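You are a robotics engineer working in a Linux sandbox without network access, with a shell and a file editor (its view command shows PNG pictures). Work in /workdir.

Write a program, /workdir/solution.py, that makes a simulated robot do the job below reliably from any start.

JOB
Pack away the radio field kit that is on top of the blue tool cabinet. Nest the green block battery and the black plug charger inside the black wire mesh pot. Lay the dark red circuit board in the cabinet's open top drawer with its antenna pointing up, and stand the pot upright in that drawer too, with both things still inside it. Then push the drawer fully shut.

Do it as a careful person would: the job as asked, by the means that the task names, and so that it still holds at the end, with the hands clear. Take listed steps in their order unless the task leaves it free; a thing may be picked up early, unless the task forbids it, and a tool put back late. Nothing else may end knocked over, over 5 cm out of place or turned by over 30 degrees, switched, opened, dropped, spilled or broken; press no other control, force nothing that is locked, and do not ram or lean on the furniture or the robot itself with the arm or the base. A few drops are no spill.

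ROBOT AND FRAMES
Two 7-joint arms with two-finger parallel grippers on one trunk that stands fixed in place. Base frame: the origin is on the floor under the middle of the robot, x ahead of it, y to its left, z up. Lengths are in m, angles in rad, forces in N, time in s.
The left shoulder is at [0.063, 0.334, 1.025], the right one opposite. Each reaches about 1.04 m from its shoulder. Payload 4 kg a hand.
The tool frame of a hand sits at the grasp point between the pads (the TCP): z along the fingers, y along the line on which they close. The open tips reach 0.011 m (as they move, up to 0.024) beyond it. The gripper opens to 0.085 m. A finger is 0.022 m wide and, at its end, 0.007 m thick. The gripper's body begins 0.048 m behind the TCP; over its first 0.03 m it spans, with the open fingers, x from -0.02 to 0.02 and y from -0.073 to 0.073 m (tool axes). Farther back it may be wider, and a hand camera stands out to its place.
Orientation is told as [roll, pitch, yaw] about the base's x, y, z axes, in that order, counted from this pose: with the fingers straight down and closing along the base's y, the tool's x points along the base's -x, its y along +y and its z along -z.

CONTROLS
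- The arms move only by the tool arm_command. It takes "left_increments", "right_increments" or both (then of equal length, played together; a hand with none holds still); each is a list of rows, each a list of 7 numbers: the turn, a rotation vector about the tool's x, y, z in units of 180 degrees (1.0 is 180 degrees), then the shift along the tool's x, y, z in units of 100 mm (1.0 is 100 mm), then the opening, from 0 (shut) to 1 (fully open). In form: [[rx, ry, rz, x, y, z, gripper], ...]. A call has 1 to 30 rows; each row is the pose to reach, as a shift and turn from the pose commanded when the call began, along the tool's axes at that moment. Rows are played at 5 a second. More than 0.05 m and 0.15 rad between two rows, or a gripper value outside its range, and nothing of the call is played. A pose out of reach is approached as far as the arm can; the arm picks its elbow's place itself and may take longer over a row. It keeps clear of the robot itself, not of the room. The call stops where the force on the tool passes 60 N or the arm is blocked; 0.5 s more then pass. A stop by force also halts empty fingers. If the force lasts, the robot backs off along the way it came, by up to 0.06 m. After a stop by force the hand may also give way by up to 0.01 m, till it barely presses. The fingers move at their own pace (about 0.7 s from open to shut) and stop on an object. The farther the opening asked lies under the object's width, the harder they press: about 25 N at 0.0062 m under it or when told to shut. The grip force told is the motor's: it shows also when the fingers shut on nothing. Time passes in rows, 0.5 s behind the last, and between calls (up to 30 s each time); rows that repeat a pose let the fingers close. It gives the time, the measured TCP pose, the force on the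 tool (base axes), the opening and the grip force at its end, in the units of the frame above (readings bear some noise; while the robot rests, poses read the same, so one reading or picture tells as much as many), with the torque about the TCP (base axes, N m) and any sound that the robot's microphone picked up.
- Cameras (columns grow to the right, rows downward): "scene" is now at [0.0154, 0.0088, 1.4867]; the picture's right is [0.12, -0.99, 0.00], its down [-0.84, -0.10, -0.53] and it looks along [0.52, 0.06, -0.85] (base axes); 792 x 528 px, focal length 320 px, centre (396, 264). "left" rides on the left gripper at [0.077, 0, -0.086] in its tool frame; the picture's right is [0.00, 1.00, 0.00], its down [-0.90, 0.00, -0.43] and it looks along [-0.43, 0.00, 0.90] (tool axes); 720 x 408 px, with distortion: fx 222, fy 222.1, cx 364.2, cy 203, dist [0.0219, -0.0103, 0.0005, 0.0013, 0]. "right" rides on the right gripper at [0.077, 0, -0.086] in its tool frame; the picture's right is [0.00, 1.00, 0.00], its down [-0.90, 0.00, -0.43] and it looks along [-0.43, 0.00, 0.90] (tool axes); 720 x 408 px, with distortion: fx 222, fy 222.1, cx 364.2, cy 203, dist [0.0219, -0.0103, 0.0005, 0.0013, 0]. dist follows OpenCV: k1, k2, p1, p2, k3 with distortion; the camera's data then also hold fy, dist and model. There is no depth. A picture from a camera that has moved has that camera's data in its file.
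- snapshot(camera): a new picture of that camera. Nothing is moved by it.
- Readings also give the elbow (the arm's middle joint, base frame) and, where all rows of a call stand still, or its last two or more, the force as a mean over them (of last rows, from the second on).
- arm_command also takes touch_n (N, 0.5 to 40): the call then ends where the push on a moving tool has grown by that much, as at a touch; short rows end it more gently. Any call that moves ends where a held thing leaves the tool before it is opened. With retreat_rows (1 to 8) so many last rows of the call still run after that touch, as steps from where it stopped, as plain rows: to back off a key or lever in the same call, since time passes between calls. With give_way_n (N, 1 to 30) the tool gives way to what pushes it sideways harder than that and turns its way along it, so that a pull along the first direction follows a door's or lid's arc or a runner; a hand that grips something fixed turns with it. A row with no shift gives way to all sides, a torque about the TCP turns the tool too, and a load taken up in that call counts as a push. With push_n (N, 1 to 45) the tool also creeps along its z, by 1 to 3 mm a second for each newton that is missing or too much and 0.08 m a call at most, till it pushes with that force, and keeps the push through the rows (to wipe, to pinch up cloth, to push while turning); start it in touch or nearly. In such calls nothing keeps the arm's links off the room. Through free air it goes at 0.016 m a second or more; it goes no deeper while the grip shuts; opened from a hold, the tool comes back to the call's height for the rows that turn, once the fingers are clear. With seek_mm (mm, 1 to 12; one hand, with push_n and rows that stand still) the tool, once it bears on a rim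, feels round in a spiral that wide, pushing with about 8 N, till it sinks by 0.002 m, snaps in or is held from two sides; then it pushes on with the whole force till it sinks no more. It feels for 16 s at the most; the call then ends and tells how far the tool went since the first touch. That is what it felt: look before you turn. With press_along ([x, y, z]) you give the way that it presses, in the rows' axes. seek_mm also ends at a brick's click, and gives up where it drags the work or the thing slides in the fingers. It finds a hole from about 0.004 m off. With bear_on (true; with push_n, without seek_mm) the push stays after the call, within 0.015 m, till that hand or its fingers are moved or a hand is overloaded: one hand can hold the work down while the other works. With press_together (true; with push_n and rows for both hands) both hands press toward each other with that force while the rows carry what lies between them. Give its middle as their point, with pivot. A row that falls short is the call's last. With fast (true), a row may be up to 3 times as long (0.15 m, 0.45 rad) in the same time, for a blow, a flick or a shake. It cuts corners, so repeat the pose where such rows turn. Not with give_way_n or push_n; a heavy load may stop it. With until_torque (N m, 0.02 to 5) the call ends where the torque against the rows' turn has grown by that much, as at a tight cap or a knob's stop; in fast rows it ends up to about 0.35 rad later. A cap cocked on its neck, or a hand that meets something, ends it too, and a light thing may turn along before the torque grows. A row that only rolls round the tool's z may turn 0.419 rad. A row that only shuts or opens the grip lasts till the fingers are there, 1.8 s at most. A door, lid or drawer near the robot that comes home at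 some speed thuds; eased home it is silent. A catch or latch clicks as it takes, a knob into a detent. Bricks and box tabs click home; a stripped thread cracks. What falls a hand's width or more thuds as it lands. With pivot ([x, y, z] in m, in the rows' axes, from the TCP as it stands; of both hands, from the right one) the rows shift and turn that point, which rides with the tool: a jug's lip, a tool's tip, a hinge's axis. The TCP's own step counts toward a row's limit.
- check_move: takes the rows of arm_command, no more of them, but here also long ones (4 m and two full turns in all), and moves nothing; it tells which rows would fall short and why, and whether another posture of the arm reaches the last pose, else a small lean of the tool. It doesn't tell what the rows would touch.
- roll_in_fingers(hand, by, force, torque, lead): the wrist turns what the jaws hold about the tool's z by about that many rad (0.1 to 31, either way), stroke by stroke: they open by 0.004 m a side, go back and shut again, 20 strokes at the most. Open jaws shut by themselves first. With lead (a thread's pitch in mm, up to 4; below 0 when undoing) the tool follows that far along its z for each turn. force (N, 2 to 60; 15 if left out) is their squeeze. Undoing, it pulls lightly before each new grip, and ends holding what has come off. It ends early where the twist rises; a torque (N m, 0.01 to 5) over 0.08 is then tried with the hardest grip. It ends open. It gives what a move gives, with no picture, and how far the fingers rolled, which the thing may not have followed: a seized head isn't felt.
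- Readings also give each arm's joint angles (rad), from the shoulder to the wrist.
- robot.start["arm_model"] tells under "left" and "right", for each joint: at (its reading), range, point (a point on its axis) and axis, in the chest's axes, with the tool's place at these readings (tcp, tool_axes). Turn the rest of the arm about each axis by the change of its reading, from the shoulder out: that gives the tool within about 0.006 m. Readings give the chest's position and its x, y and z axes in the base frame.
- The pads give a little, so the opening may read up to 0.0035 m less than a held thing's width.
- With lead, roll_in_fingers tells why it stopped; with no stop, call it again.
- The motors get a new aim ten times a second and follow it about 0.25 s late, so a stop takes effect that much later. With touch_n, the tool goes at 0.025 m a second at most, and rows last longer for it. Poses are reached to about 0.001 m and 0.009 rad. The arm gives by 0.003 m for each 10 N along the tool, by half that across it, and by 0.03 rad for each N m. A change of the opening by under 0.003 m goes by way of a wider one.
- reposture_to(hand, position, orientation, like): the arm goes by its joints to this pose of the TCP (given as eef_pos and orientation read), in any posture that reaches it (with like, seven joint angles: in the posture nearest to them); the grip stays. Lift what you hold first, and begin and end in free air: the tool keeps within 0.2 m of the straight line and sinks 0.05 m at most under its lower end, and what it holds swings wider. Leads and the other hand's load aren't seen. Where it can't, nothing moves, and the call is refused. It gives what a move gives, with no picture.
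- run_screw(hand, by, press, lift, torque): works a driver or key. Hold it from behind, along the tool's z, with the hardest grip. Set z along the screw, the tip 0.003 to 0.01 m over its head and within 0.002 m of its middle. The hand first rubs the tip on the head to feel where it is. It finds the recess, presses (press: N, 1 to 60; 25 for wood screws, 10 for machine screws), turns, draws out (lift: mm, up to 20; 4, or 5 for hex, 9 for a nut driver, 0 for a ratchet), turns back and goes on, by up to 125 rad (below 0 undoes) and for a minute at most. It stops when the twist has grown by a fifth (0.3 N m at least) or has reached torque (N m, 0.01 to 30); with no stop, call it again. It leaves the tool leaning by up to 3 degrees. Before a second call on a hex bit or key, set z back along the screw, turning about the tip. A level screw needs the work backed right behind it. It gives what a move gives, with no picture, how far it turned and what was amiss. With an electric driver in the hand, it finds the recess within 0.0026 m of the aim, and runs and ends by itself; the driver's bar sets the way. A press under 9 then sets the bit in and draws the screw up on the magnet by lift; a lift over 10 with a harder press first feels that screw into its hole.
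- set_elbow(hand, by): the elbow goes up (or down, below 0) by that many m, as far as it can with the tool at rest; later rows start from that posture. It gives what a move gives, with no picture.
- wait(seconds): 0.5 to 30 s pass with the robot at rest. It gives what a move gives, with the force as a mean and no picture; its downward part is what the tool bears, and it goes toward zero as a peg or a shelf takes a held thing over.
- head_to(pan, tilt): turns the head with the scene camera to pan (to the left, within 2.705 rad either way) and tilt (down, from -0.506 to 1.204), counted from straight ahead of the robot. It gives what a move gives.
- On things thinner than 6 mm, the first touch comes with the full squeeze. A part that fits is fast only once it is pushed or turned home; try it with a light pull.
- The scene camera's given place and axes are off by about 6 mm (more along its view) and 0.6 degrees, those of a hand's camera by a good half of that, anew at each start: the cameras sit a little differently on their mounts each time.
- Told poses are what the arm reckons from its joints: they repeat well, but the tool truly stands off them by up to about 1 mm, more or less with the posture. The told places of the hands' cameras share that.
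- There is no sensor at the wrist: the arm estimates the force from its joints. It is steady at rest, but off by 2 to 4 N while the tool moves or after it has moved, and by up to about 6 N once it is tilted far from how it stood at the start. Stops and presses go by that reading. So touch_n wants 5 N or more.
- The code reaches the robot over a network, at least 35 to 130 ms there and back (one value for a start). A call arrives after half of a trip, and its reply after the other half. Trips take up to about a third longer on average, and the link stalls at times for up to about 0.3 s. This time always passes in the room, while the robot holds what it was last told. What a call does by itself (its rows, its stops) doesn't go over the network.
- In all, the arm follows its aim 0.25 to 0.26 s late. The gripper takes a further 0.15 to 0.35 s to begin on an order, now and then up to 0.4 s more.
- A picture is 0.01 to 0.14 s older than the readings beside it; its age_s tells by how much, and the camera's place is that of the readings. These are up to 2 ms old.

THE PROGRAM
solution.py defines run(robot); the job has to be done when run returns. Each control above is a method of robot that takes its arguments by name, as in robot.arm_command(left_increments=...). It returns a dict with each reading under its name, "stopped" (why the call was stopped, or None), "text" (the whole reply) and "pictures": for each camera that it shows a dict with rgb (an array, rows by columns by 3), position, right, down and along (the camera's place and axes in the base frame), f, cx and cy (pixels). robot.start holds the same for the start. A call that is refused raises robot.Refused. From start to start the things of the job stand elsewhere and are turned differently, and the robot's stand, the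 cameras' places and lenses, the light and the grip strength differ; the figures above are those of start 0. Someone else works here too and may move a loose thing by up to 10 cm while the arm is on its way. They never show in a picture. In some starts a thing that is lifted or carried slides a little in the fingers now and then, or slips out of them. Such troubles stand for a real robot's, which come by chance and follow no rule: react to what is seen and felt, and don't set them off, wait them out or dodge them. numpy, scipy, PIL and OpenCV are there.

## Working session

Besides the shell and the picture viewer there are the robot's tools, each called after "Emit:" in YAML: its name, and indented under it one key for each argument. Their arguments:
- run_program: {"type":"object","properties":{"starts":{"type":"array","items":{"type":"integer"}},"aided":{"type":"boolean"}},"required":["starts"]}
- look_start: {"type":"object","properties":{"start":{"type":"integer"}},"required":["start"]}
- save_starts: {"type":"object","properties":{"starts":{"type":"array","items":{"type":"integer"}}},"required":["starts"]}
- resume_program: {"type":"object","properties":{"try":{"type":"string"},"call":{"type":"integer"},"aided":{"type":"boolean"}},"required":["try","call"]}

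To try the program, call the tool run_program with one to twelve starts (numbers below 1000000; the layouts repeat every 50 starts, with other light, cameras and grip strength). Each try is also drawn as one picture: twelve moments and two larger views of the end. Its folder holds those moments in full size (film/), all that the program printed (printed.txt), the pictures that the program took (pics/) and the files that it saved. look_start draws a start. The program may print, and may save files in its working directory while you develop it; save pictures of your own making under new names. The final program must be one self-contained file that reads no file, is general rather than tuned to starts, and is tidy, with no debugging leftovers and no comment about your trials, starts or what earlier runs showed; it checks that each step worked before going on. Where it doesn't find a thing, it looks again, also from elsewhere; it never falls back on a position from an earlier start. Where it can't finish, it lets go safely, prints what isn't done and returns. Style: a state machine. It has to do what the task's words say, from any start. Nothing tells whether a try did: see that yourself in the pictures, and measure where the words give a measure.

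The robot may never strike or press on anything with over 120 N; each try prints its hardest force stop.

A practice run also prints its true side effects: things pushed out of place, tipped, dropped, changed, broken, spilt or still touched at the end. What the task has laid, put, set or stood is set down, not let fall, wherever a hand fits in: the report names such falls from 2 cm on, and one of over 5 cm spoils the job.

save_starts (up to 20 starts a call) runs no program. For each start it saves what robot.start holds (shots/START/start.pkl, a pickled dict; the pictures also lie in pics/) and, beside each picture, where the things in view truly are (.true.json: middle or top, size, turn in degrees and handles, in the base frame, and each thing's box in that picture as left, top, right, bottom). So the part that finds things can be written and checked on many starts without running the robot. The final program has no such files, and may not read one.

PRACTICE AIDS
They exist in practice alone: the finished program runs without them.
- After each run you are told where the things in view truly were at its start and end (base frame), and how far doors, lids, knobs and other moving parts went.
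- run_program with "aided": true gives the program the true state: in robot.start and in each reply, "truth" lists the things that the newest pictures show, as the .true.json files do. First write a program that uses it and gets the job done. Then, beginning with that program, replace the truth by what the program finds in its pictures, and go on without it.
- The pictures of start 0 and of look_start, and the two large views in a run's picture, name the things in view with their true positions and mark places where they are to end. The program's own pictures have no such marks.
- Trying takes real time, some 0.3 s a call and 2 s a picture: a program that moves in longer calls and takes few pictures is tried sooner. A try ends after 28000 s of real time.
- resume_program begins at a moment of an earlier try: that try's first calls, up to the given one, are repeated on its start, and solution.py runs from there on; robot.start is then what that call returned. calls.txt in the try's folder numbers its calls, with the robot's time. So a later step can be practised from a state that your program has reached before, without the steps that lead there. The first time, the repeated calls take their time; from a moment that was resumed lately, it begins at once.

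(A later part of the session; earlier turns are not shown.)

```bash
cd /workdir && cat src/10_model.py
```

```text
"""Pack the radio field kit into the top drawer of the blue tool cabinet.

A state machine (class Job) looks at the cabinet, nests the battery and the charger in the
pot, lays the board in the drawer, stands the pot beside it and pushes the drawer shut.
Everything is located in the cameras' pictures; only the sizes of the robot, the furniture
and the things are built in. Poses are 4 x 4 matrices in the base frame, in m and rad.
"""
from collections import Counter
from contextlib import suppress
from dataclasses import dataclass, field, replace
from enum import Enum, auto
from itertools import product

import cv2
import numpy as np
from scipy.optimize import least_squares, minimize
from scipy.spatial.transform import Rotation

# ---------------------------------------------------------------------------- geometry

X, Y, Z = np.eye(3)
DEG = np.pi / 180


def shift(offset):
    """The translation(s) by offset."""
    offset = np.asarray(offset, float)
    pose = np.tile(np.eye(4), offset.shape[:-1] + (1, 1))
    pose[..., :3, 3] = offset
    return pose


def turn(axis, angle=1.0):
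    """The rotation(s) by angle about axis."""
    vector = np.asarray(angle, float)[..., None] * axis
    pose = shift(np.zeros_like(vector))
    matrices = Rotation.from_rotvec(vector.reshape(-1, 3)).as_matrix()
    pose[..., :3, :3] = matrices.reshape(vector.shape[:-1] + (3, 3))
    return pose


def inverse(pose):
    return np.linalg.inv(pose)


def place(pose):
    return pose[..., :3, 3]


def axes_of(pose):
    """The pose(s) moved to the origin."""
    return shift(-place(pose)) @ pose


def carry(pose, points):
    """The points (n x 3) as seen from outside the pose(s)."""
    return points @ np.swapaxes(pose[..., :3, :3], -1, -2) + pose[..., None, :3, 3]


def rotation_vector(pose):
    return Rotation.from_matrix(pose[..., :3, :3]).as_rotvec()


def length(vector):
    return np.linalg.norm(vector, axis=-1)


def difference(first, second):
    """How far apart two poses are, and by how much they are turned against each other."""
    return length(place(first) - place(second)), length(rotation_vector(inverse(first) @ second))


def levelled(pose):
    """The pose's axes, turned the shortest way until one of them is upright."""
    steepest = pose[:3, np.abs(pose[2, :3]).argmax()]
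    up = steepest * np.sign(steepest[2])
    return turn(unit(np.cross(up, Z)), np.arccos(min(up[2], 1))) @ axes_of(pose)


def unit(vector):
    return vector / np.maximum(length(vector), 1e-9)[..., None]


def grid(*ranges):
    """All combinations of the values, as one array for each range."""
    return [values.ravel() for values in np.meshgrid(*ranges, indexing="ij")]


def ring(radius, height, count):
    angle = np.linspace(0, 2 * np.pi, count, endpoint=False)
    return np.stack([radius * np.cos(angle), radius * np.sin(angle), 0 * angle + height], -1)


def wrap(angle):
    return (angle + np.pi) % (2 * np.pi) - np.pi


@dataclass
class Box:
    low: tuple
    high: tuple

    @property
    def middle(self):
        return (np.array(self.low) + self.high) / 2

    @property
    def half(self):
        return (np.array(self.high) - self.low) / 2

    def points(self):
        return np.array(list(product(*zip(self.low, self.high))))

    def edge_points(self, spacing=0.02):
        steps = [np.linspace(a, b, int((b - a) / spacing) + 2) for a, b in zip(self.low, self.high)]
        points = np.stack(grid(*steps), -1)
        return points[np.isclose(np.abs(points - self.middle), self.half).sum(1) >= 2]

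    def distance(self, points):
        over = np.abs(points - self.middle) - self.half
        return length(np.maximum(over, 0)) + np.minimum(over.max(-1), 0)


@dataclass
class Tube:
    """An upright cylinder about the z axis; solid if inner is 0."""
    inner: float
    outer: float
    low: float
    high: float

    def points(self):
        return np.vstack([ring(self.outer, z, 16) for z in (self.low, self.high)])

    def edge_points(self, spacing=0.05):
        heights = np.linspace(self.low, self.high, int((self.high - self.low) / spacing) + 2)
        return np.vstack([ring(self.outer, z, 12) for z in heights])

    def distance(self, points):
        radius = length(points[..., :2])
        across = np.maximum(radius - self.outer, self.inner - radius if self.inner else -1)
        along = np.maximum(points[..., 2] - self.high, self.low - points[..., 2])
        outside = np.hypot(np.maximum(across, 0), np.maximum(along, 0))
        return outside + np.minimum(np.maximum(across, along), 0)


@dataclass
class Body:
    """A rigid set of boxes and tubes at a pose."""
    parts: list
    pose: np.ndarray = field(default_factory=lambda: np.eye(4))

    def distance(self, points):
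        own = (points - place(self.pose)) @ self.pose[:3, :3]
        return np.min([part.distance(own) for part in self.parts], axis=0)


def clearance(bodies, poses, balls):
    """For each pose, the least gap between the balls (x, y, z, radius) on it and the bodies."""
    centres = carry(poses, balls[:, :3])
    return np.min([(body.distance(centres) - balls[:, 3]).min(-1) for body in bodies], axis=0)


# ---------------------------------------------------------------------------- the things

BATTERY, CHARGER, BOARD, POT, BEAKER = "battery", "charger", "circuit board", "pot", "beaker"
POT_INNER, POT_OUTER, POT_HEIGHT, POT_FLOOR = 0.036, 0.040, 0.098, 0.004
BEAKER_RADIUS, BEAKER_HEIGHT = 0.037, 0.096  # with its spout
CLOTH_THICKNESS = 0.004

SHAPES = {
    BATTERY: [Box((-0.013, -0.009, -0.024), (0.013, 0.009, 0.021)),
              Box((-0.010, -0.004, 0.021), (0.010, 0.004, 0.024))],
    CHARGER: [Box((-0.031, -0.018, -0.012), (0.012, 0.018, 0.012)),
              Box((0.012, -0.0115, -0.002), (0.031, 0.0115, 0.002))],
    BOARD: [Box((-0.0305, -0.058, -0.008), (0.0305, 0.058, -0.0005)),  # the board itself
            Box((0.0125, 0.037, -0.001), (0.031, 0.059, 0.014)),       # its network jack
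            Box((-0.0305, -0.058, -0.001), (-0.008, 0.058, 0.007)),    # its buttons
            Box((-0.007, -0.048, -0.001), (0.058, -0.016, 0.013)),     # the radio module
            Box((0.032, -0.044, 0.013), (0.041, -0.035, 0.062))],      # the antenna
    POT: [Tube(POT_INNER, POT_OUTER, -POT_HEIGHT / 2, POT_HEIGHT / 2),
          Tube(0, POT_OUTER, -POT_HEIGHT / 2, POT_FLOOR - POT_HEIGHT / 2)],
}
SOLIDS = {**SHAPES, POT: [Tube(0, POT_OUTER, -POT_HEIGHT / 2, POT_HEIGHT / 2)],
          BEAKER: [Tube(0, BEAKER_RADIUS, -BEAKER_HEIGHT / 2, BEAKER_HEIGHT / 2)]}


def outline(name):
    """Points that span the thing, in its own frame."""
    return np.vstack([part.points() for part in SHAPES[name]])


def specks(name):
    """Balls of no size along the thing's edges."""
    points = np.vstack([part.edge_points() for part in SOLIDS[name]])
    return np.c_[points, np.zeros(len(points))]


def lowest(name, pose):
    return carry(pose, outline(name))[..., 2].min(-1)


def resting(name, pose, level):
    """The pose(s), raised or lowered so that the thing stands on that level."""
    return shift((level - lowest(name, pose))[..., None] * Z) @ pose


# ---------------------------------------------------------------------------- the cabinet
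# Its frame lies on the floor under the middle of its top, with x toward its back.

TOP, LIP_TOP, DRAWER_FLOOR, DRAWER_TOP, HANDLE_HEIGHT = 0.85, 0.8605, 0.706, 0.821, 0.803
MAT_HALF, TOP_HALF = np.array([0.222, 0.322]), np.array([0.230, 0.330])
DRAWER_HALF, PANEL_HALF, PANEL_THICKNESS, HANDLE_DEPTH = 0.29, 0.305, 0.016, 0.033
SIDE_WALL, BACK_WALL = -0.49, 0.24
GAP = 0.004  # the least room that any planned move leaves


def furniture(drawer_out):
    """The cabinet, its drawer and what adjoins it; fingertips may come close to the floors."""
    (x, y), (mat_x, mat_y) = TOP_HALF, MAT_HALF
    panel = -x - drawer_out
    parts = [Box((-x, -y, DRAWER_TOP), (x, y, TOP - GAP)),
             Box((panel, -y, 0), (x, y, DRAWER_FLOOR - GAP)),
             Box((panel, -PANEL_HALF, 0), (panel + PANEL_THICKNESS, PANEL_HALF, DRAWER_TOP)),
             Box((panel - HANDLE_DEPTH, -PANEL_HALF, 0.79), (panel, PANEL_HALF, DRAWER_TOP - GAP)),
             Box((-2, -2, 0), (1, SIDE_WALL + 0.02, 3)),
             Box((BACK_WALL, -2, 0), (1, 2, 3)),
             Box((-2, y + 0.03, 0), (1, 2, 0.90))]
    for sign in (-1, 1):
        xs, ys = sorted([sign * mat_x, sign * x]), sorted([sign * mat_y, sign * y])
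        sides = sorted([sign * DRAWER_HALF, sign * y])
        parts += [Box((xs[0], -y, DRAWER_TOP), (xs[1], y, LIP_TOP)),
                  Box((-x, ys[0], DRAWER_TOP), (x, ys[1], LIP_TOP)),
                  Box((panel, sides[0], 0), (x, sides[1], DRAWER_TOP))]
    return parts


# ---------------------------------------------------------------------------- the robot

SIDES = ("left", "right")
MIRROR = {"left": np.eye(4), "right": np.diag([1.0, -1.0, 1.0, 1.0])}
SHOULDER = np.array([0.06, 0.33, 1.025])
UPPER_ARM, FOREARM, HAND = 0.4208, 0.3143, 0.3097
FULL_OPENING = 0.085
FINGERS_DOWN = np.diag([-1.0, 1.0, -1.0, 1.0])
PARKED = {"left": shift([0.32, 0.40, 1.15]) @ turn(Z, np.pi) @ FINGERS_DOWN,
          "right": shift([0.32, -0.32, 1.15]) @ turn(Z, np.pi) @ FINGERS_DOWN}
HAND_CAMERA = shift([0.077, 0, -0.086]) @ turn(Y, -25.5 * DEG) @ turn(Z, 90 * DEG)
TRUNK = Body([Box((-0.2, -0.46, 0), (0.16, 0.46, 0.92)), Box((-0.2, -0.09, 0), (0.10, 0.09, 1.7))])


def posture(side, pose):
    """The joint angles that reach the pose(s) with the elbow up, and how far the wrist is out."""
    pose = MIRROR[side] @ pose @ MIRROR[side]
    wrist = place(pose) - HAND * pose[..., :3, 2] - SHOULDER
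    reach = length(wrist)
    span = np.clip(reach, 0.15, UPPER_ARM + FOREARM - 1e-4)
    heading = np.arctan2(wrist[..., 1], wrist[..., 0])
    bend = np.arccos((span ** 2 - UPPER_ARM ** 2 - FOREARM ** 2) / (2 * UPPER_ARM * FOREARM))
    lean = (np.arccos(wrist[..., 2] / reach)
            - np.arccos((span ** 2 + UPPER_ARM ** 2 - FOREARM ** 2) / (2 * span * UPPER_ARM)))
    hand = turn(Y, -lean - bend) @ turn(Z, -heading) @ pose
    joints = [-heading, lean, 0 * lean, bend, np.arctan2(hand[..., 1, 2], hand[..., 0, 2]),
              np.arccos(np.clip(hand[..., 2, 2], -1, 1)), np.arctan2(-hand[..., 2, 1], hand[..., 2, 0])]
    return np.stack(joints, -1), reach


def tool_pose(side, joints):
    """The pose(s) of the tool at these joint angles."""
    q = np.moveaxis(joints, -1, 0)
    pose = (shift(SHOULDER) @ turn(Z, -q[0]) @ turn(Y, q[1]) @ turn(Z, q[2]) @ shift(UPPER_ARM * Z)
            @ turn(Y, q[3]) @ turn(Z, q[4]) @ shift(FOREARM * Z)
            @ turn(Y, q[5]) @ turn(Z, q[6] + np.pi) @ shift(HAND * Z))
    return MIRROR[side] @ pose @ MIRROR[side]


def elbow_place(side, pose):
    """Where the elbow is when it is held up."""
    heading, lean = posture(side, pose)[0][:2]
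    return place(MIRROR[side] @ shift(SHOULDER) @ turn(Z, -heading) @ turn(Y, lean) @ shift(UPPER_ARM * Z))


def strain(side, pose):
    """0 for pose(s) that the arm takes with ease, rising toward its limits, infinite beyond."""
    joints, reach = posture(side, pose)
    q = np.abs(np.moveaxis(joints, -1, 0))
    used = np.stack([(reach - 0.69) / 0.041, (q[0] - 1.3) / 0.6, (q[3] - 2.15) / 0.27, (q[4] - 1.3) / 0.7,
                     (q[5] - 1.8) / 0.19, (0.6 - q[5]) / 0.35, (q[6] - 2.3) / 0.55])
    return np.where(used.max(0) > 1, np.inf, (np.maximum(used, 0) ** 2).sum(0))


def fingertip(opening):
    """How far the fingertips reach beyond the TCP."""
    return np.sqrt(0.0575 ** 2 - (opening / 2 - 0.0057) ** 2) - 0.0332


PAD_BALLS = 16  # so many of the hand's balls, the first ones, make up the fingers' ends


def hand_balls(opening):
    """Balls (x, y, z, radius) that cover the hand and the wrist, in the tool frame."""
    tip, half = fingertip(opening), opening / 2
    finger = [(0.004, 0.004, 0.004), (0.004, 0.013, 0.004), (0.0045, 0.022, 0.0045), (0.006, 0.031, 0.005),
              (0.010, 0.043, 0.007), (0.022, 0.051, 0.009)]
    balls = [(x, sign * (half + out), tip - back, radius)
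             for out, back, radius in finger for sign in (-1, 1) for x in (-0.007, 0.007)]
    for sign in (-1, 1):
        balls += [(0, sign * (half + 0.007), tip - 0.060, 0.019), (0, sign * (0.5 * half + 0.036), tip - 0.072, 0.016),
                  (0, sign * (0.15 * half + 0.049), tip - 0.092, 0.016)]
    balls += [(0, 0, -0.072, 0.026), (0, 0, -0.10, 0.042), (0, 0, -0.135, 0.047), (0, 0, -0.17, 0.048),
              (0, 0, -0.21, 0.048), (0, 0, -0.26, 0.05), (0, 0, -HAND, 0.06),
              (0.055, 0, -0.12, 0.02), (0.056, 0, -0.148, 0.023)]
    for sign in (-1, 1):
        balls += [(0.083, sign * 0.008, -0.099, 0.027), (0.056, sign * 0.03, -0.148, 0.024),
                  (-0.046, sign * 0.008, -0.101, 0.017), (-0.046, sign * 0.008, -0.12, 0.017)]
    return np.array(balls)


HAND_BALLS = len(hand_balls(0))
```

```bash
cd /workdir && cat src/20_plan.py
```

```text
# ---------------------------------------------------------------------------- planning

TRAVEL_GAP = 0.02   # room kept on the way from one place to another
LOAD_GAP = 0.03     # the same for a hand with a load, which may slide in the fingers
APPROACH = 0.06     # the straight last stretch toward a grasp
LET_GO = 0.005      # the fingers open by this much more than a thing's width to release it
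SHALLOW = 0.012     # a grip no deeper than this keeps to the middle of the thing
PUSH_START = 0.025  # the fingertips begin so far before the drawer's handle
FAIR_GRASP, FAIR_ENDING = 8.0, 10.0  # costs beyond which a first move is worth its trouble
RIM_WIDTH = POT_OUTER - POT_INNER
# The part that is taken, the thing's axis along which the fingers close, their depth and a cost.
GRIPS = {BATTERY: [(0, 1, 0.022, 0), (0, 0, 0.022, 0), (0, 1, 0.014, 3), (0, 0, 0.014, 3)],
         CHARGER: [(0, 1, 0.020, 0), (0, 2, 0.020, 0), (0, 1, 0.0093, 9)],
         BOARD: [(0, 0, 0.0055, 0), (1, 1, 0.010, 2)]}
# A slanted grasp lets a small thing hang deep into the pot and pass its rim with room to spare.
BEST_SLANT = {BATTERY: 40 * DEG, CHARGER: 45 * DEG, BOARD: 0, POT: 0}


@dataclass
class Room:
    """What is known of the workplace."""
    cabinet: np.ndarray = None
    drawer_out: float = 0.0
    things: dict = field(default_factory=dict)   # the poses of those that are not in the pot
    nested: set = field(default_factory=set)
    beakers: list = field(default_factory=list)  # their poses
    cloth: Body = None
    failed_grasps: list = field(default_factory=list)

    def obstacles(self, side, without=(), lidded=False):
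        """All that this hand has to keep clear of, with the other one parked; lidded counts the pot as solid."""
        bodies = [Body(furniture(self.drawer_out), self.cabinet), TRUNK]
        bodies += [Body(SOLIDS[BEAKER], pose) for pose in self.beakers]
        bodies += [Body([Box((-0.06, -0.07, -HAND - 0.05), (0.10, 0.07, 0.02))], pose)
                   for other, pose in PARKED.items() if other != side]
        bodies += [Body((SOLIDS if lidded else SHAPES)[name], pose)
                   for name, pose in self.things.items() if name not in without]
        return bodies + ([self.cloth] if self.cloth else [])

    def level_under(self, places):
        """The height of the mat or of the open drawer's floor under the place(s), elsewhere 0."""
        x, y, _ = np.moveaxis((places - place(self.cabinet)) @ self.cabinet[:3, :3], -1, 0)
        on_mat = (np.abs(x) < MAT_HALF[0]) & (np.abs(y) < MAT_HALF[1])
        in_drawer = (x < -TOP_HALF[0]) & (x > PANEL_THICKNESS - TOP_HALF[0] - self.drawer_out) & (np.abs(y) < DRAWER_HALF)
        return on_mat * TOP + in_drawer * DRAWER_FLOOR

    def on_cloth(self, point):
        return self.cloth is not None and self.cloth.distance(point * (1, 1, 0) + 0.5 * Z) < -0.01

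    def in_drawer(self, name):
        return name in self.things and abs(lowest(name, self.things[name]) - DRAWER_FLOOR) < 0.01

    def slide_drawer(self, out):
        """Notes that the drawer, with what is in it, now is that far out."""
        way = shift((self.drawer_out - out) * self.cabinet[:3, 0])
        self.things = {name: way @ pose if self.in_drawer(name) else pose for name, pose in self.things.items()}
        self.drawer_out = out


@dataclass
class Grasp:
    name: str
    side: str
    pose: np.ndarray      # the tool when the fingers shut
    hold: np.ndarray      # the thing in the tool frame once they have
    width: float
    opening: float        # the fingers on the way in
    cost: float

    @property
    def ready(self):
        return self.pose @ shift(-APPROACH * Z)

    def balls(self, opening=None):
        """The hand with the thing in it."""
        load = specks(self.name)
        load[:, :3] = carry(self.hold, load[:, :3])
        return np.vstack([hand_balls(opening or self.width), load])


def line(start, end, step=0.008, angle=0.06):
    """Poses from start to end, evenly spaced, both included."""
    offset, vector = place(end) - place(start), rotation_vector(inverse(start) @ end)
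    count = int(max(length(offset) / step, length(vector) / angle)) + 2
    share = np.linspace(0, 1, count)
    return shift(share[:, None] * offset) @ start @ turn(vector, share)


def passable(side, poses, balls, bodies, gap):
    """Whether the arm can follow the poses without a flip, keeping the gap."""
    if not np.isfinite(strain(side, poses[difference(poses[0], poses)[0] > 0.015])).all():
        return False
    if np.abs(np.diff(posture(side, poses)[0], axis=0)).max(initial=0) > 0.6:
        return False
    return clearance(bodies, poses, balls).min() >= gap


def sweeps(side, start, end, upright):
    """Ways across from start to end, before any obstacle is considered."""
    offset = place(end) - place(start)
    if upright:
        yaw = rotation_vector(end @ inverse(start))[2]
        for angle in (yaw, yaw - 2 * np.pi * np.sign(yaw)):
            share = np.linspace(0, 1, int(length(offset) / 0.015 + abs(angle) / 0.12) + 2)
            early, late = np.minimum(2 * share, 1), np.maximum(2 * share - 1, 0)
            for moved, turned in ((share, share), (early, late), (late, early)):
                yield shift(place(start) + moved[:, None] * offset) @ turn(Z, turned * angle) @ axes_of(start)
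        return
    first, last = posture(side, start)[0], posture(side, end)[0]
    share = np.linspace(0, 1, int(max(length(offset) / 0.015, np.abs(last - first).max() / 0.08)) + 2)[:, None]
    poses = tool_pose(side, first + share * (last - first))
    yield shift(place(start) + share * offset) @ axes_of(poses)
    yield poses


def leads(side, pose, balls, bodies, gap):
    """Short, clear ways out from the pose: up, then back along the fingers."""
    ways = []
    for up, back in ((0, 0), (0, 0.035), (0, 0.08), (0.025, 0.035), (0.025, 0.08), (0, 0.13), (0.05, 0.08)):
        corner = shift(up * Z) @ pose
        ways.append(np.concatenate([line(pose, corner), line(corner, corner @ shift(-back * Z))]))
    return [way for way in ways if passable(side, way, balls, bodies, gap)]


def raised(poses, balls, bodies, gap):
    """The way through the poses, lifted wherever that is needed to keep the gap."""
    lifts = np.arange(0, 0.25, 0.01)
    blocked = clearance(bodies, shift(lifts[:, None, None] * Z) @ poses, balls) < gap
    need = np.pad((blocked * (lifts[:, None] + 0.01)).max(0), 1, mode="edge")
    poses = shift(np.max([need[:-2], need[1:-1], need[2:]], axis=0)[:, None] * Z) @ poses
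    return np.concatenate([line(a, b, 0.02, 0.12)[:-1] for a, b in zip(poses, poses[1:])] + [poses[-1:]])


def route(side, start, end, balls, bodies, loaded=False, upright=False):
    """Legs (lists of poses) from start to end that pass over everything, or None.

    An empty hand keeps high. A load is kept as low as its way allows, so that it has not far to fall if it slips.
    """
    gap = min(GAP, clearance(bodies, np.array([start, end]), balls).min()) - 0.001
    distance, angle = difference(start, end)
    if distance < 0.03 and angle < 0.4 and passable(side, line(start, end), balls, bodies, gap):
        return [start[None], line(start, end), end[None]]
    exits, entries = leads(side, start, balls, bodies, gap), leads(side, end, balls, bodies, gap)[:3]
    for height, room in [(LOAD_GAP, LOAD_GAP) if loaded else (POT_HEIGHT + 0.01, TRAVEL_GAP), (0.015, 0.012)]:
        for into, out in product(entries, exits):
            for poses in sweeps(side, out[-1], into[-1], upright):
                lift = TOP + height - (carry(poses, balls[:, :3])[..., 2] - balls[:, 3]).min(-1)
                poses = shift((lift if loaded else np.maximum(lift, 0))[:, None] * Z) @ poses
                if np.isfinite(strain(side, poses)).all():
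                    across = raised(poses, balls, bodies, room)
                    legs = [np.concatenate([out, line(out[-1], across[0])]), across,
                            np.concatenate([line(across[-1], into[-1]), into[::-1]])]
                    if passable(side, np.concatenate(legs), balls, bodies, gap):
                        return legs
    return None


def grip_lines(name, pose):
    """Yields where the fingers can take the thing.

    Each is a point on its top, the closing direction, the width, how far the pads may go
    along it and below it, and a cost.
    """
    if name == POT:
        for out, (depth, cost) in product(ring(1, 0, 18), [(0.026, 0), (0.017, 3)]):
            rim = place(pose) + (POT_OUTER - RIM_WIDTH / 2) * out + POT_HEIGHT / 2 * Z
            yield rim, out, RIM_WIDTH, -0.008, depth, cost
        return
    axes = pose[:3, :3].T
    for index, axis, depth, cost in GRIPS[name]:
        part = SHAPES[name][index]
        if abs(axes[axis, 2]) < 0.5:
            top = carry(pose, part.middle[None])[0] + np.abs(axes[:, 2]) @ part.half * Z
            closing = unit(axes[axis] * (1, 1, 0))
            spare = max(np.abs(axes @ np.cross(closing, Z)) @ part.half - 0.012, 0)
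            if name == BOARD and index == 0:
                top += 0.004 * axes[1]
            yield top, closing, 2 * part.half[axis], spare * (name != BOARD and depth > SHALLOW), depth, cost


def grasp_choices(name, pose):
    """Tool poses round the thing, the same as if square to it, the widths and the costs."""
    small = name in (BATTERY, CHARGER)
    leans = np.arange(-21, 22, 7) * DEG if small else [0.0]
    skews = np.arange(-40, 41, 10) * DEG if small else [0.0]
    flip, slant, lean, skew = grid([0, np.pi], np.arange(-67.5, 68, 7.5) * DEG, leans, skews)
    choices = []
    for top, closing, width, spare, depth, extra in grip_lines(name, pose):
        best = BEST_SLANT[name] if depth > SHALLOW else 0
        cost = ((np.abs(slant) - best) / (25 * DEG)) ** 2 + (lean / (5 * DEG)) ** 2 + (skew / (7 * DEG)) ** 2
        heading = turn(Z, np.arctan2(closing[1], closing[0]) - np.pi / 2)
        upright = turn(Y, -slant) @ turn(Z, flip) @ FINGERS_DOWN
        square, actual = heading @ upright, heading @ turn(Z, skew) @ turn(X, lean) @ upright
        corner = 0.008 * np.cos(slant) + 0.011 * np.abs(np.sin(slant))
        deepest = np.maximum(top[2] - depth, lowest(name, pose) + 0.0015 + (width / 2 + 0.015) * np.abs(np.sin(lean)))
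        point = top - np.outer(np.clip(slant / (45 * DEG), -1, 1) * spare, heading[:3, 0])
        point[:, 2] = deepest + corner
        pad = shift((0.008 - fingertip(width)) * Z)
        choices.append((shift(point) @ actual @ pad, shift(point) @ square @ pad, 0 * cost + width, cost + extra))
    return [np.concatenate(column) for column in zip(*choices)]


def hidden(room, side, target, tools):
    """Whether something else stands between the hand's camera and the target, for each tool pose."""
    points = target + np.linspace(0.25, 1, 8)[:, None, None] * (place(tools @ HAND_CAMERA) - target)
    bodies = [body for body in room.obstacles(side, lidded=True) if length(place(body.pose) - target) > 0.001]
    return np.min([body.distance(points).min(0) for body in bodies], axis=0) < 0.015


def grasps(room, name, sides=SIDES, like=None):
    """The reachable, unobstructed grasps of a thing, best first; like is a pose to keep near."""
    pose, found = room.things[name], []
    tools, squares, widths, plain = grasp_choices(name, pose)
    for failed in room.failed_grasps:
        distance, angle = difference(failed, tools)
        plain += 5 * ((distance < 0.02) & (angle < 25 * DEG))
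    unlike = 0 * plain if like is None else 8 * difference(like, tools)[1] + 100 * difference(like, tools)[0]
    for side, width in product(sides, np.unique(widths)):
        cost = plain + unlike + strain(side, tools) + strain(side, tools @ shift(-APPROACH * Z))
        order = np.array([i for i in np.argsort(cost) if np.isfinite(cost[i]) and widths[i] == width], int)
        if not len(order):
            continue
        shut = clearance(room.obstacles(side, without=[name]), tools[order], hand_balls(width))
        order, shut = order[shut >= GAP][:150], shut[shut >= GAP][:150]
        if not len(order):
            continue
        cost[order] += 2 * hidden(room, side, place(pose), tools[order] @ shift(-APPROACH * Z))
        way_in = tools[order] @ shift(-np.linspace(0, APPROACH, 5)[:, None, None] * Z)
        for extra, narrowness in ((0.024, 0), (0.016, 0.4), (0.010, 1.5)):
            opening = min(width + extra, FULL_OPENING)
            gap = np.minimum(clearance(room.obstacles(side), way_in, hand_balls(opening)).min(0), shut)
            total = cost[order] + narrowness + (np.maximum(0.008 - gap, 0) / 0.004) ** 2
            found += [(total[k], Grasp(name, side, tools[i], inverse(squares[i]) @ pose, width, opening,
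                                       total[k] - unlike[i])) for k, i in enumerate(order) if gap[k] >= GAP]
    return [grasp for _, grasp in sorted(found, key=lambda entry: entry[0])]


def nestings(room, grasp):
    """Ways into the pot for the held thing, best first: the tool's pose over the rim and at the release."""
    pot = place(room.things[POT])
    rim = pot[2] + POT_HEIGHT / 2
    floor = rim - POT_HEIGHT + POT_FLOOR
    outward = unit((pot - MIRROR[grasp.side][:3, :3] @ SHOULDER) * (1, 1, 0))
    yaw, slant = grid(np.arange(0, 360, 15) * DEG, np.arange(0, 46, 5) * DEG)
    tools = turn(np.cross(outward, Z), slant) @ turn(Z, yaw) @ FINGERS_DOWN
    hand = hand_balls(grasp.width + LET_GO)
    load, fingers = carry(tools @ grasp.hold, outline(grasp.name)), carry(tools, hand[:, :3])

    # Centre what goes in, then lower it until the knuckles are at the rim or the thing at the bottom.
    entering = np.concatenate([load, fingers[:, :PAD_BALLS]], axis=1)[..., :2]
    padding = np.r_[np.zeros(load.shape[1]), hand[:PAD_BALLS, 3]]
    centre = entering.mean(1)
    for step in range(2, 80):
        farthest = (length(entering - centre[:, None]) + padding).argmax(1)
        centre += (entering[np.arange(len(tools)), farthest] - centre) / step
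    spare = POT_INNER - (length(entering - centre[:, None]) + padding).max(1)
    inside = np.maximum(POT_INNER - length(fingers[..., :2] - centre[:, None]), 0)
    reach = hand[:, 3] + 0.002
    over_rim = np.where(inside < reach, np.sqrt(np.maximum(reach ** 2 - inside ** 2, 0)) - fingers[..., 2], -1)
    height = np.maximum(rim + over_rim.max(1), floor + 0.001 - load[..., 2].min(1))
    release = shift(np.c_[pot[:2] - centre, height]) @ tools
    bottom = np.minimum(load[..., 2].min(1), (fingers[..., 2] - hand[:, 3]).min(1))
    above = shift(np.c_[pot[:2] - centre, rim + LOAD_GAP - bottom]) @ tools

    held = release @ grasp.hold
    fall = place(held)[:, 2] - floor
    cost = (fall / 0.02 + (np.maximum(0.008 - spare, 0) / 0.003) ** 2 + (slant / (30 * DEG)) ** 2
            + strain(grasp.side, release) + strain(grasp.side, above))
    if grasp.name == BATTERY:  # on its side it leaves the most room for the charger
        cost += 7 * np.maximum(np.abs(held[:, 2, 2]) - np.cos(60 * DEG), 0)
    others = room.obstacles(grasp.side, without=[grasp.name, POT])
    cost[(clearance(others, release, hand) < GAP) | (spare < -0.002)] = np.inf
    return [(cost[i], above[i], release[i]) for i in np.argsort(cost) if np.isfinite(cost[i])]


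def settings(room, grasp, spots, level, cost_of):
    """Ways to stand the held thing on one of the spots, best first: the tool's pose above and down."""
    index, yaw = grid(np.arange(len(spots)), np.arange(0, 360, 15) * DEG)
    things = resting(grasp.name, shift(spots[index]) @ turn(Z, yaw) @ levelled(grasp.pose @ grasp.hold), level)
    down = things @ inverse(grasp.hold)
    lift = TOP + LOAD_GAP + 0.005 - level
    above = shift(lift * Z) @ down
    cost = cost_of(things) + strain(grasp.side, down) + strain(grasp.side, above)
    cost += 0.15 * np.abs(posture(grasp.side, down)[0][:, 6] - posture(grasp.side, grasp.pose)[0][6])
    keep = np.argsort(cost)[:min(np.isfinite(cost).sum(), 500)]
    if not len(keep):
        return []
    down, above, cost = down[keep], above[keep], cost[keep]
    # Measured well above the floor, the gap tells how much room there is beside the hand and its load.
    way_down = shift(np.linspace(0.02, lift, 5)[:, None, None] * Z) @ down
    bodies, balls = room.obstacles(grasp.side, without=[grasp.name]), grasp.balls(grasp.width + 2 * LET_GO)
    gap = np.minimum(clearance(bodies, way_down, balls).min(0), clearance(bodies, down, balls[PAD_BALLS:HAND_BALLS]))
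    cost = np.where(gap < 2 * GAP, np.inf, cost + (np.maximum(0.022 - gap, 0) / 0.006) ** 2)
    return [(cost[i], above[i], down[i]) for i in np.argsort(cost) if np.isfinite(cost[i])]


def crowding(poses, spots, distance):
    return sum(np.maximum(distance - length(place(poses)[:, :2] - spot[:2]), 0) / 0.03 for spot in spots)


def drawer_places(room, grasp):
    """Ways to set the held thing into the open part of the drawer, away from what is there."""
    middle = -TOP_HALF[0] - (room.drawer_out - PANEL_THICKNESS) / 2
    x, y = grid(middle + np.linspace(-0.03, 0.03, 5), np.linspace(-0.21, 0.21, 13))
    others = [place(pose) for name, pose in room.things.items() if name != grasp.name and room.in_drawer(name)]

    def cost_of(things):
        sideways = place(inverse(room.cabinet) @ things)[:, 1]
        leaves_room = np.maximum(sideways + 0.13, 0) / 0.05 if grasp.name == BOARD else 0
        way = length(place(things @ inverse(grasp.hold)) - place(grasp.pose))
        return crowding(things, others, 0.2) + leaves_room + 3 * way

    return settings(room, grasp, carry(room.cabinet, np.c_[x, y, 0 * x]), DRAWER_FLOOR, cost_of)


def top_places(room, grasp):
    """Ways to set the held thing on a free, handy spot at the front of the cabinet's top."""
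    x, y = grid(np.linspace(-0.165, -0.125, 3), np.linspace(-0.26, 0.26, 27))
    others = [place(pose) for name, pose in room.things.items() if name != grasp.name]

    def cost_of(things):
        points = carry(things, outline(grasp.name))
        margin = 0.012 if grasp.name == POT else 0.025
        inside = (np.abs(carry(inverse(room.cabinet), points)[..., :2]) < MAT_HALF - margin).all((1, 2))
        if room.cloth:
            inside &= room.cloth.distance(points * (1, 1, 0) + TOP * Z).min(-1) > 0.003
        far = np.min([length((place(things) - MIRROR[side][:3, :3] @ SHOULDER)[:, :2]) for side in SIDES], axis=0)
        cost = crowding(things, others, 0.18) + crowding(things, map(place, room.beakers), 0.13) + np.maximum(far - 0.66, 0) / 0.05
        way, angle = difference(grasp.pose, things @ inverse(grasp.hold))
        return np.where(inside, cost + 4 * way + 0.5 * angle, np.inf)

    return settings(room, grasp, carry(room.cabinet, np.c_[x, y, 0 * x]), TOP, cost_of)


@dataclass
class Plan:
    """How a thing is taken, and brought to its goal: nestings, drawer_places or top_places."""
    grasp: Grasp
    goal: object
    cost: float           # of the way it ends
    legs: list            # from the grasp to the pose above the goal
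    above: np.ndarray
    down: np.ndarray


def delivery(room, grasp, goal, start=None):
    """The best plan for a thing held so, or None; start is the tool's pose if it has left the place of the grasp."""
    choices = goal(room, grasp)
    if start is not None:
        choices.sort(key=lambda choice: choice[0] + difference(start, choice[1])[1])
    bodies = room.obstacles(grasp.side, without=[grasp.name], lidded=True)
    for cost, above, down in choices[:3] + choices[3:60:8]:
        legs = route(grasp.side, grasp.pose if start is None else start, above, grasp.balls(), bodies,
                     loaded=True, upright=grasp.name in (BOARD, POT))
        if legs:
            return Plan(grasp, goal, cost, legs, above, down)
    return None


def best_plan(room, name, goal):
    """The best of the plans that begin with clearly different grasps, or None."""
    tried, plans = [], []
    for grasp in grasps(room, name):
        if len(tried) == 10 or (len(tried) >= 4 and plans):
            break
        if all(other.side != grasp.side or difference(other.pose, grasp.pose)[1] > 20 * DEG for other in tried):
            tried.append(grasp)
            plans += filter(None, [delivery(room, grasp, goal)])
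    return min(plans, key=lambda plan: plan.grasp.cost + plan.cost, default=None)


def next_plan(room, name, may_move):
    """How to get on with a thing: straight to its goal or, where that is awkward, after a move on the top."""
    goal = drawer_places if name in (BOARD, POT) else nestings

    def awkwardness(plan):
        return max(plan.grasp.cost - FAIR_GRASP, 0) + max(plan.cost - FAIR_ENDING, 0) if plan else np.inf

    direct = best_plan(room, name, goal)
    if not awkwardness(direct):
        return direct
    aside = best_plan(room, POT, top_places) if goal is nestings and may_move(POT) else None
    if aside:
        moved = replace(room, things={**room.things, POT: aside.down @ aside.grasp.hold})
        if awkwardness(best_plan(moved, name, goal)) < awkwardness(direct) - 3:
            return aside
    if may_move(name) and (not direct or direct.grasp.cost > FAIR_GRASP):
        return best_plan(room, name, top_places) or direct
    return direct


def viewpoints(room, side, target, distance, best_slant, roll):
    """Tool poses from which the hand's camera looks down at the target, with their costs, best first.

    They keep near the given distance, the slant of the view and the roll of the wrist.
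    """
    outward = unit((target - MIRROR[side][:3, :3] @ SHOULDER) * (1, 1, 0))
    yaw, slant, farther = grid(np.arange(0, 360, 10) * DEG, np.arange(-15, 56, 5) * DEG, [0, 0.03, 0.06])
    cameras = turn(np.cross(outward, Z), slant) @ turn(Z, yaw) @ FINGERS_DOWN
    tools = shift(target) @ cameras @ shift(-(distance + farther)[:, None] * Z) @ inverse(HAND_CAMERA)
    cost = (strain(side, tools) + ((slant - best_slant) / (12 * DEG)) ** 2 + farther / 0.03
            + 2 * np.abs(posture(side, tools)[0][:, 6] - roll) + 6 * hidden(room, side, target, tools))
    cost[clearance(room.obstacles(side), tools, hand_balls(FULL_OPENING)) < TRAVEL_GAP] = np.inf
    return [(cost[i], tools[i]) for i in np.argsort(cost) if np.isfinite(cost[i])]


def pushes(room):
    """Ways to shut the drawer with the fingertips, best first: the hand, its pose before and with the drawer home."""
    y, flip, first, last = grid(np.linspace(-0.2, 0.2, 9), [0, np.pi], *[np.arange(-20, 51, 10) * DEG] * 2)

    def touching(slant, out):
        tools = turn(Y, -slant) @ turn(Z, flip) @ FINGERS_DOWN
        corners = carry(tools, np.array([[x, 0, fingertip(0)] for x in (-0.011, 0.011)]))
        face = np.c_[0 * y - TOP_HALF[0] - HANDLE_DEPTH - out, y, 0 * y + HANDLE_HEIGHT]
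        return room.cabinet @ shift(face - corners[np.arange(len(y)), corners[..., 0].argmax(1)]) @ tools

    before, home = touching(first, room.drawer_out + PUSH_START), touching(last, 0)
    found = []
    for side in SIDES:
        cost = (strain(side, home) + strain(side, before) + (y / 0.1) ** 2
                + ((last - 30 * DEG) / (20 * DEG)) ** 2 + np.abs(last - first) / (10 * DEG))
        gap = np.minimum(clearance(room.obstacles(side), before, hand_balls(0)),
                         clearance(replace(room, drawer_out=-0.01).obstacles(side), home, hand_balls(0)))
        found += [(cost[i], side, before[i], home[i]) for i in np.flatnonzero(np.isfinite(cost) & (gap > 2 * GAP))]
    return [entry[1:] for entry in sorted(found, key=lambda entry: entry[0])]
```

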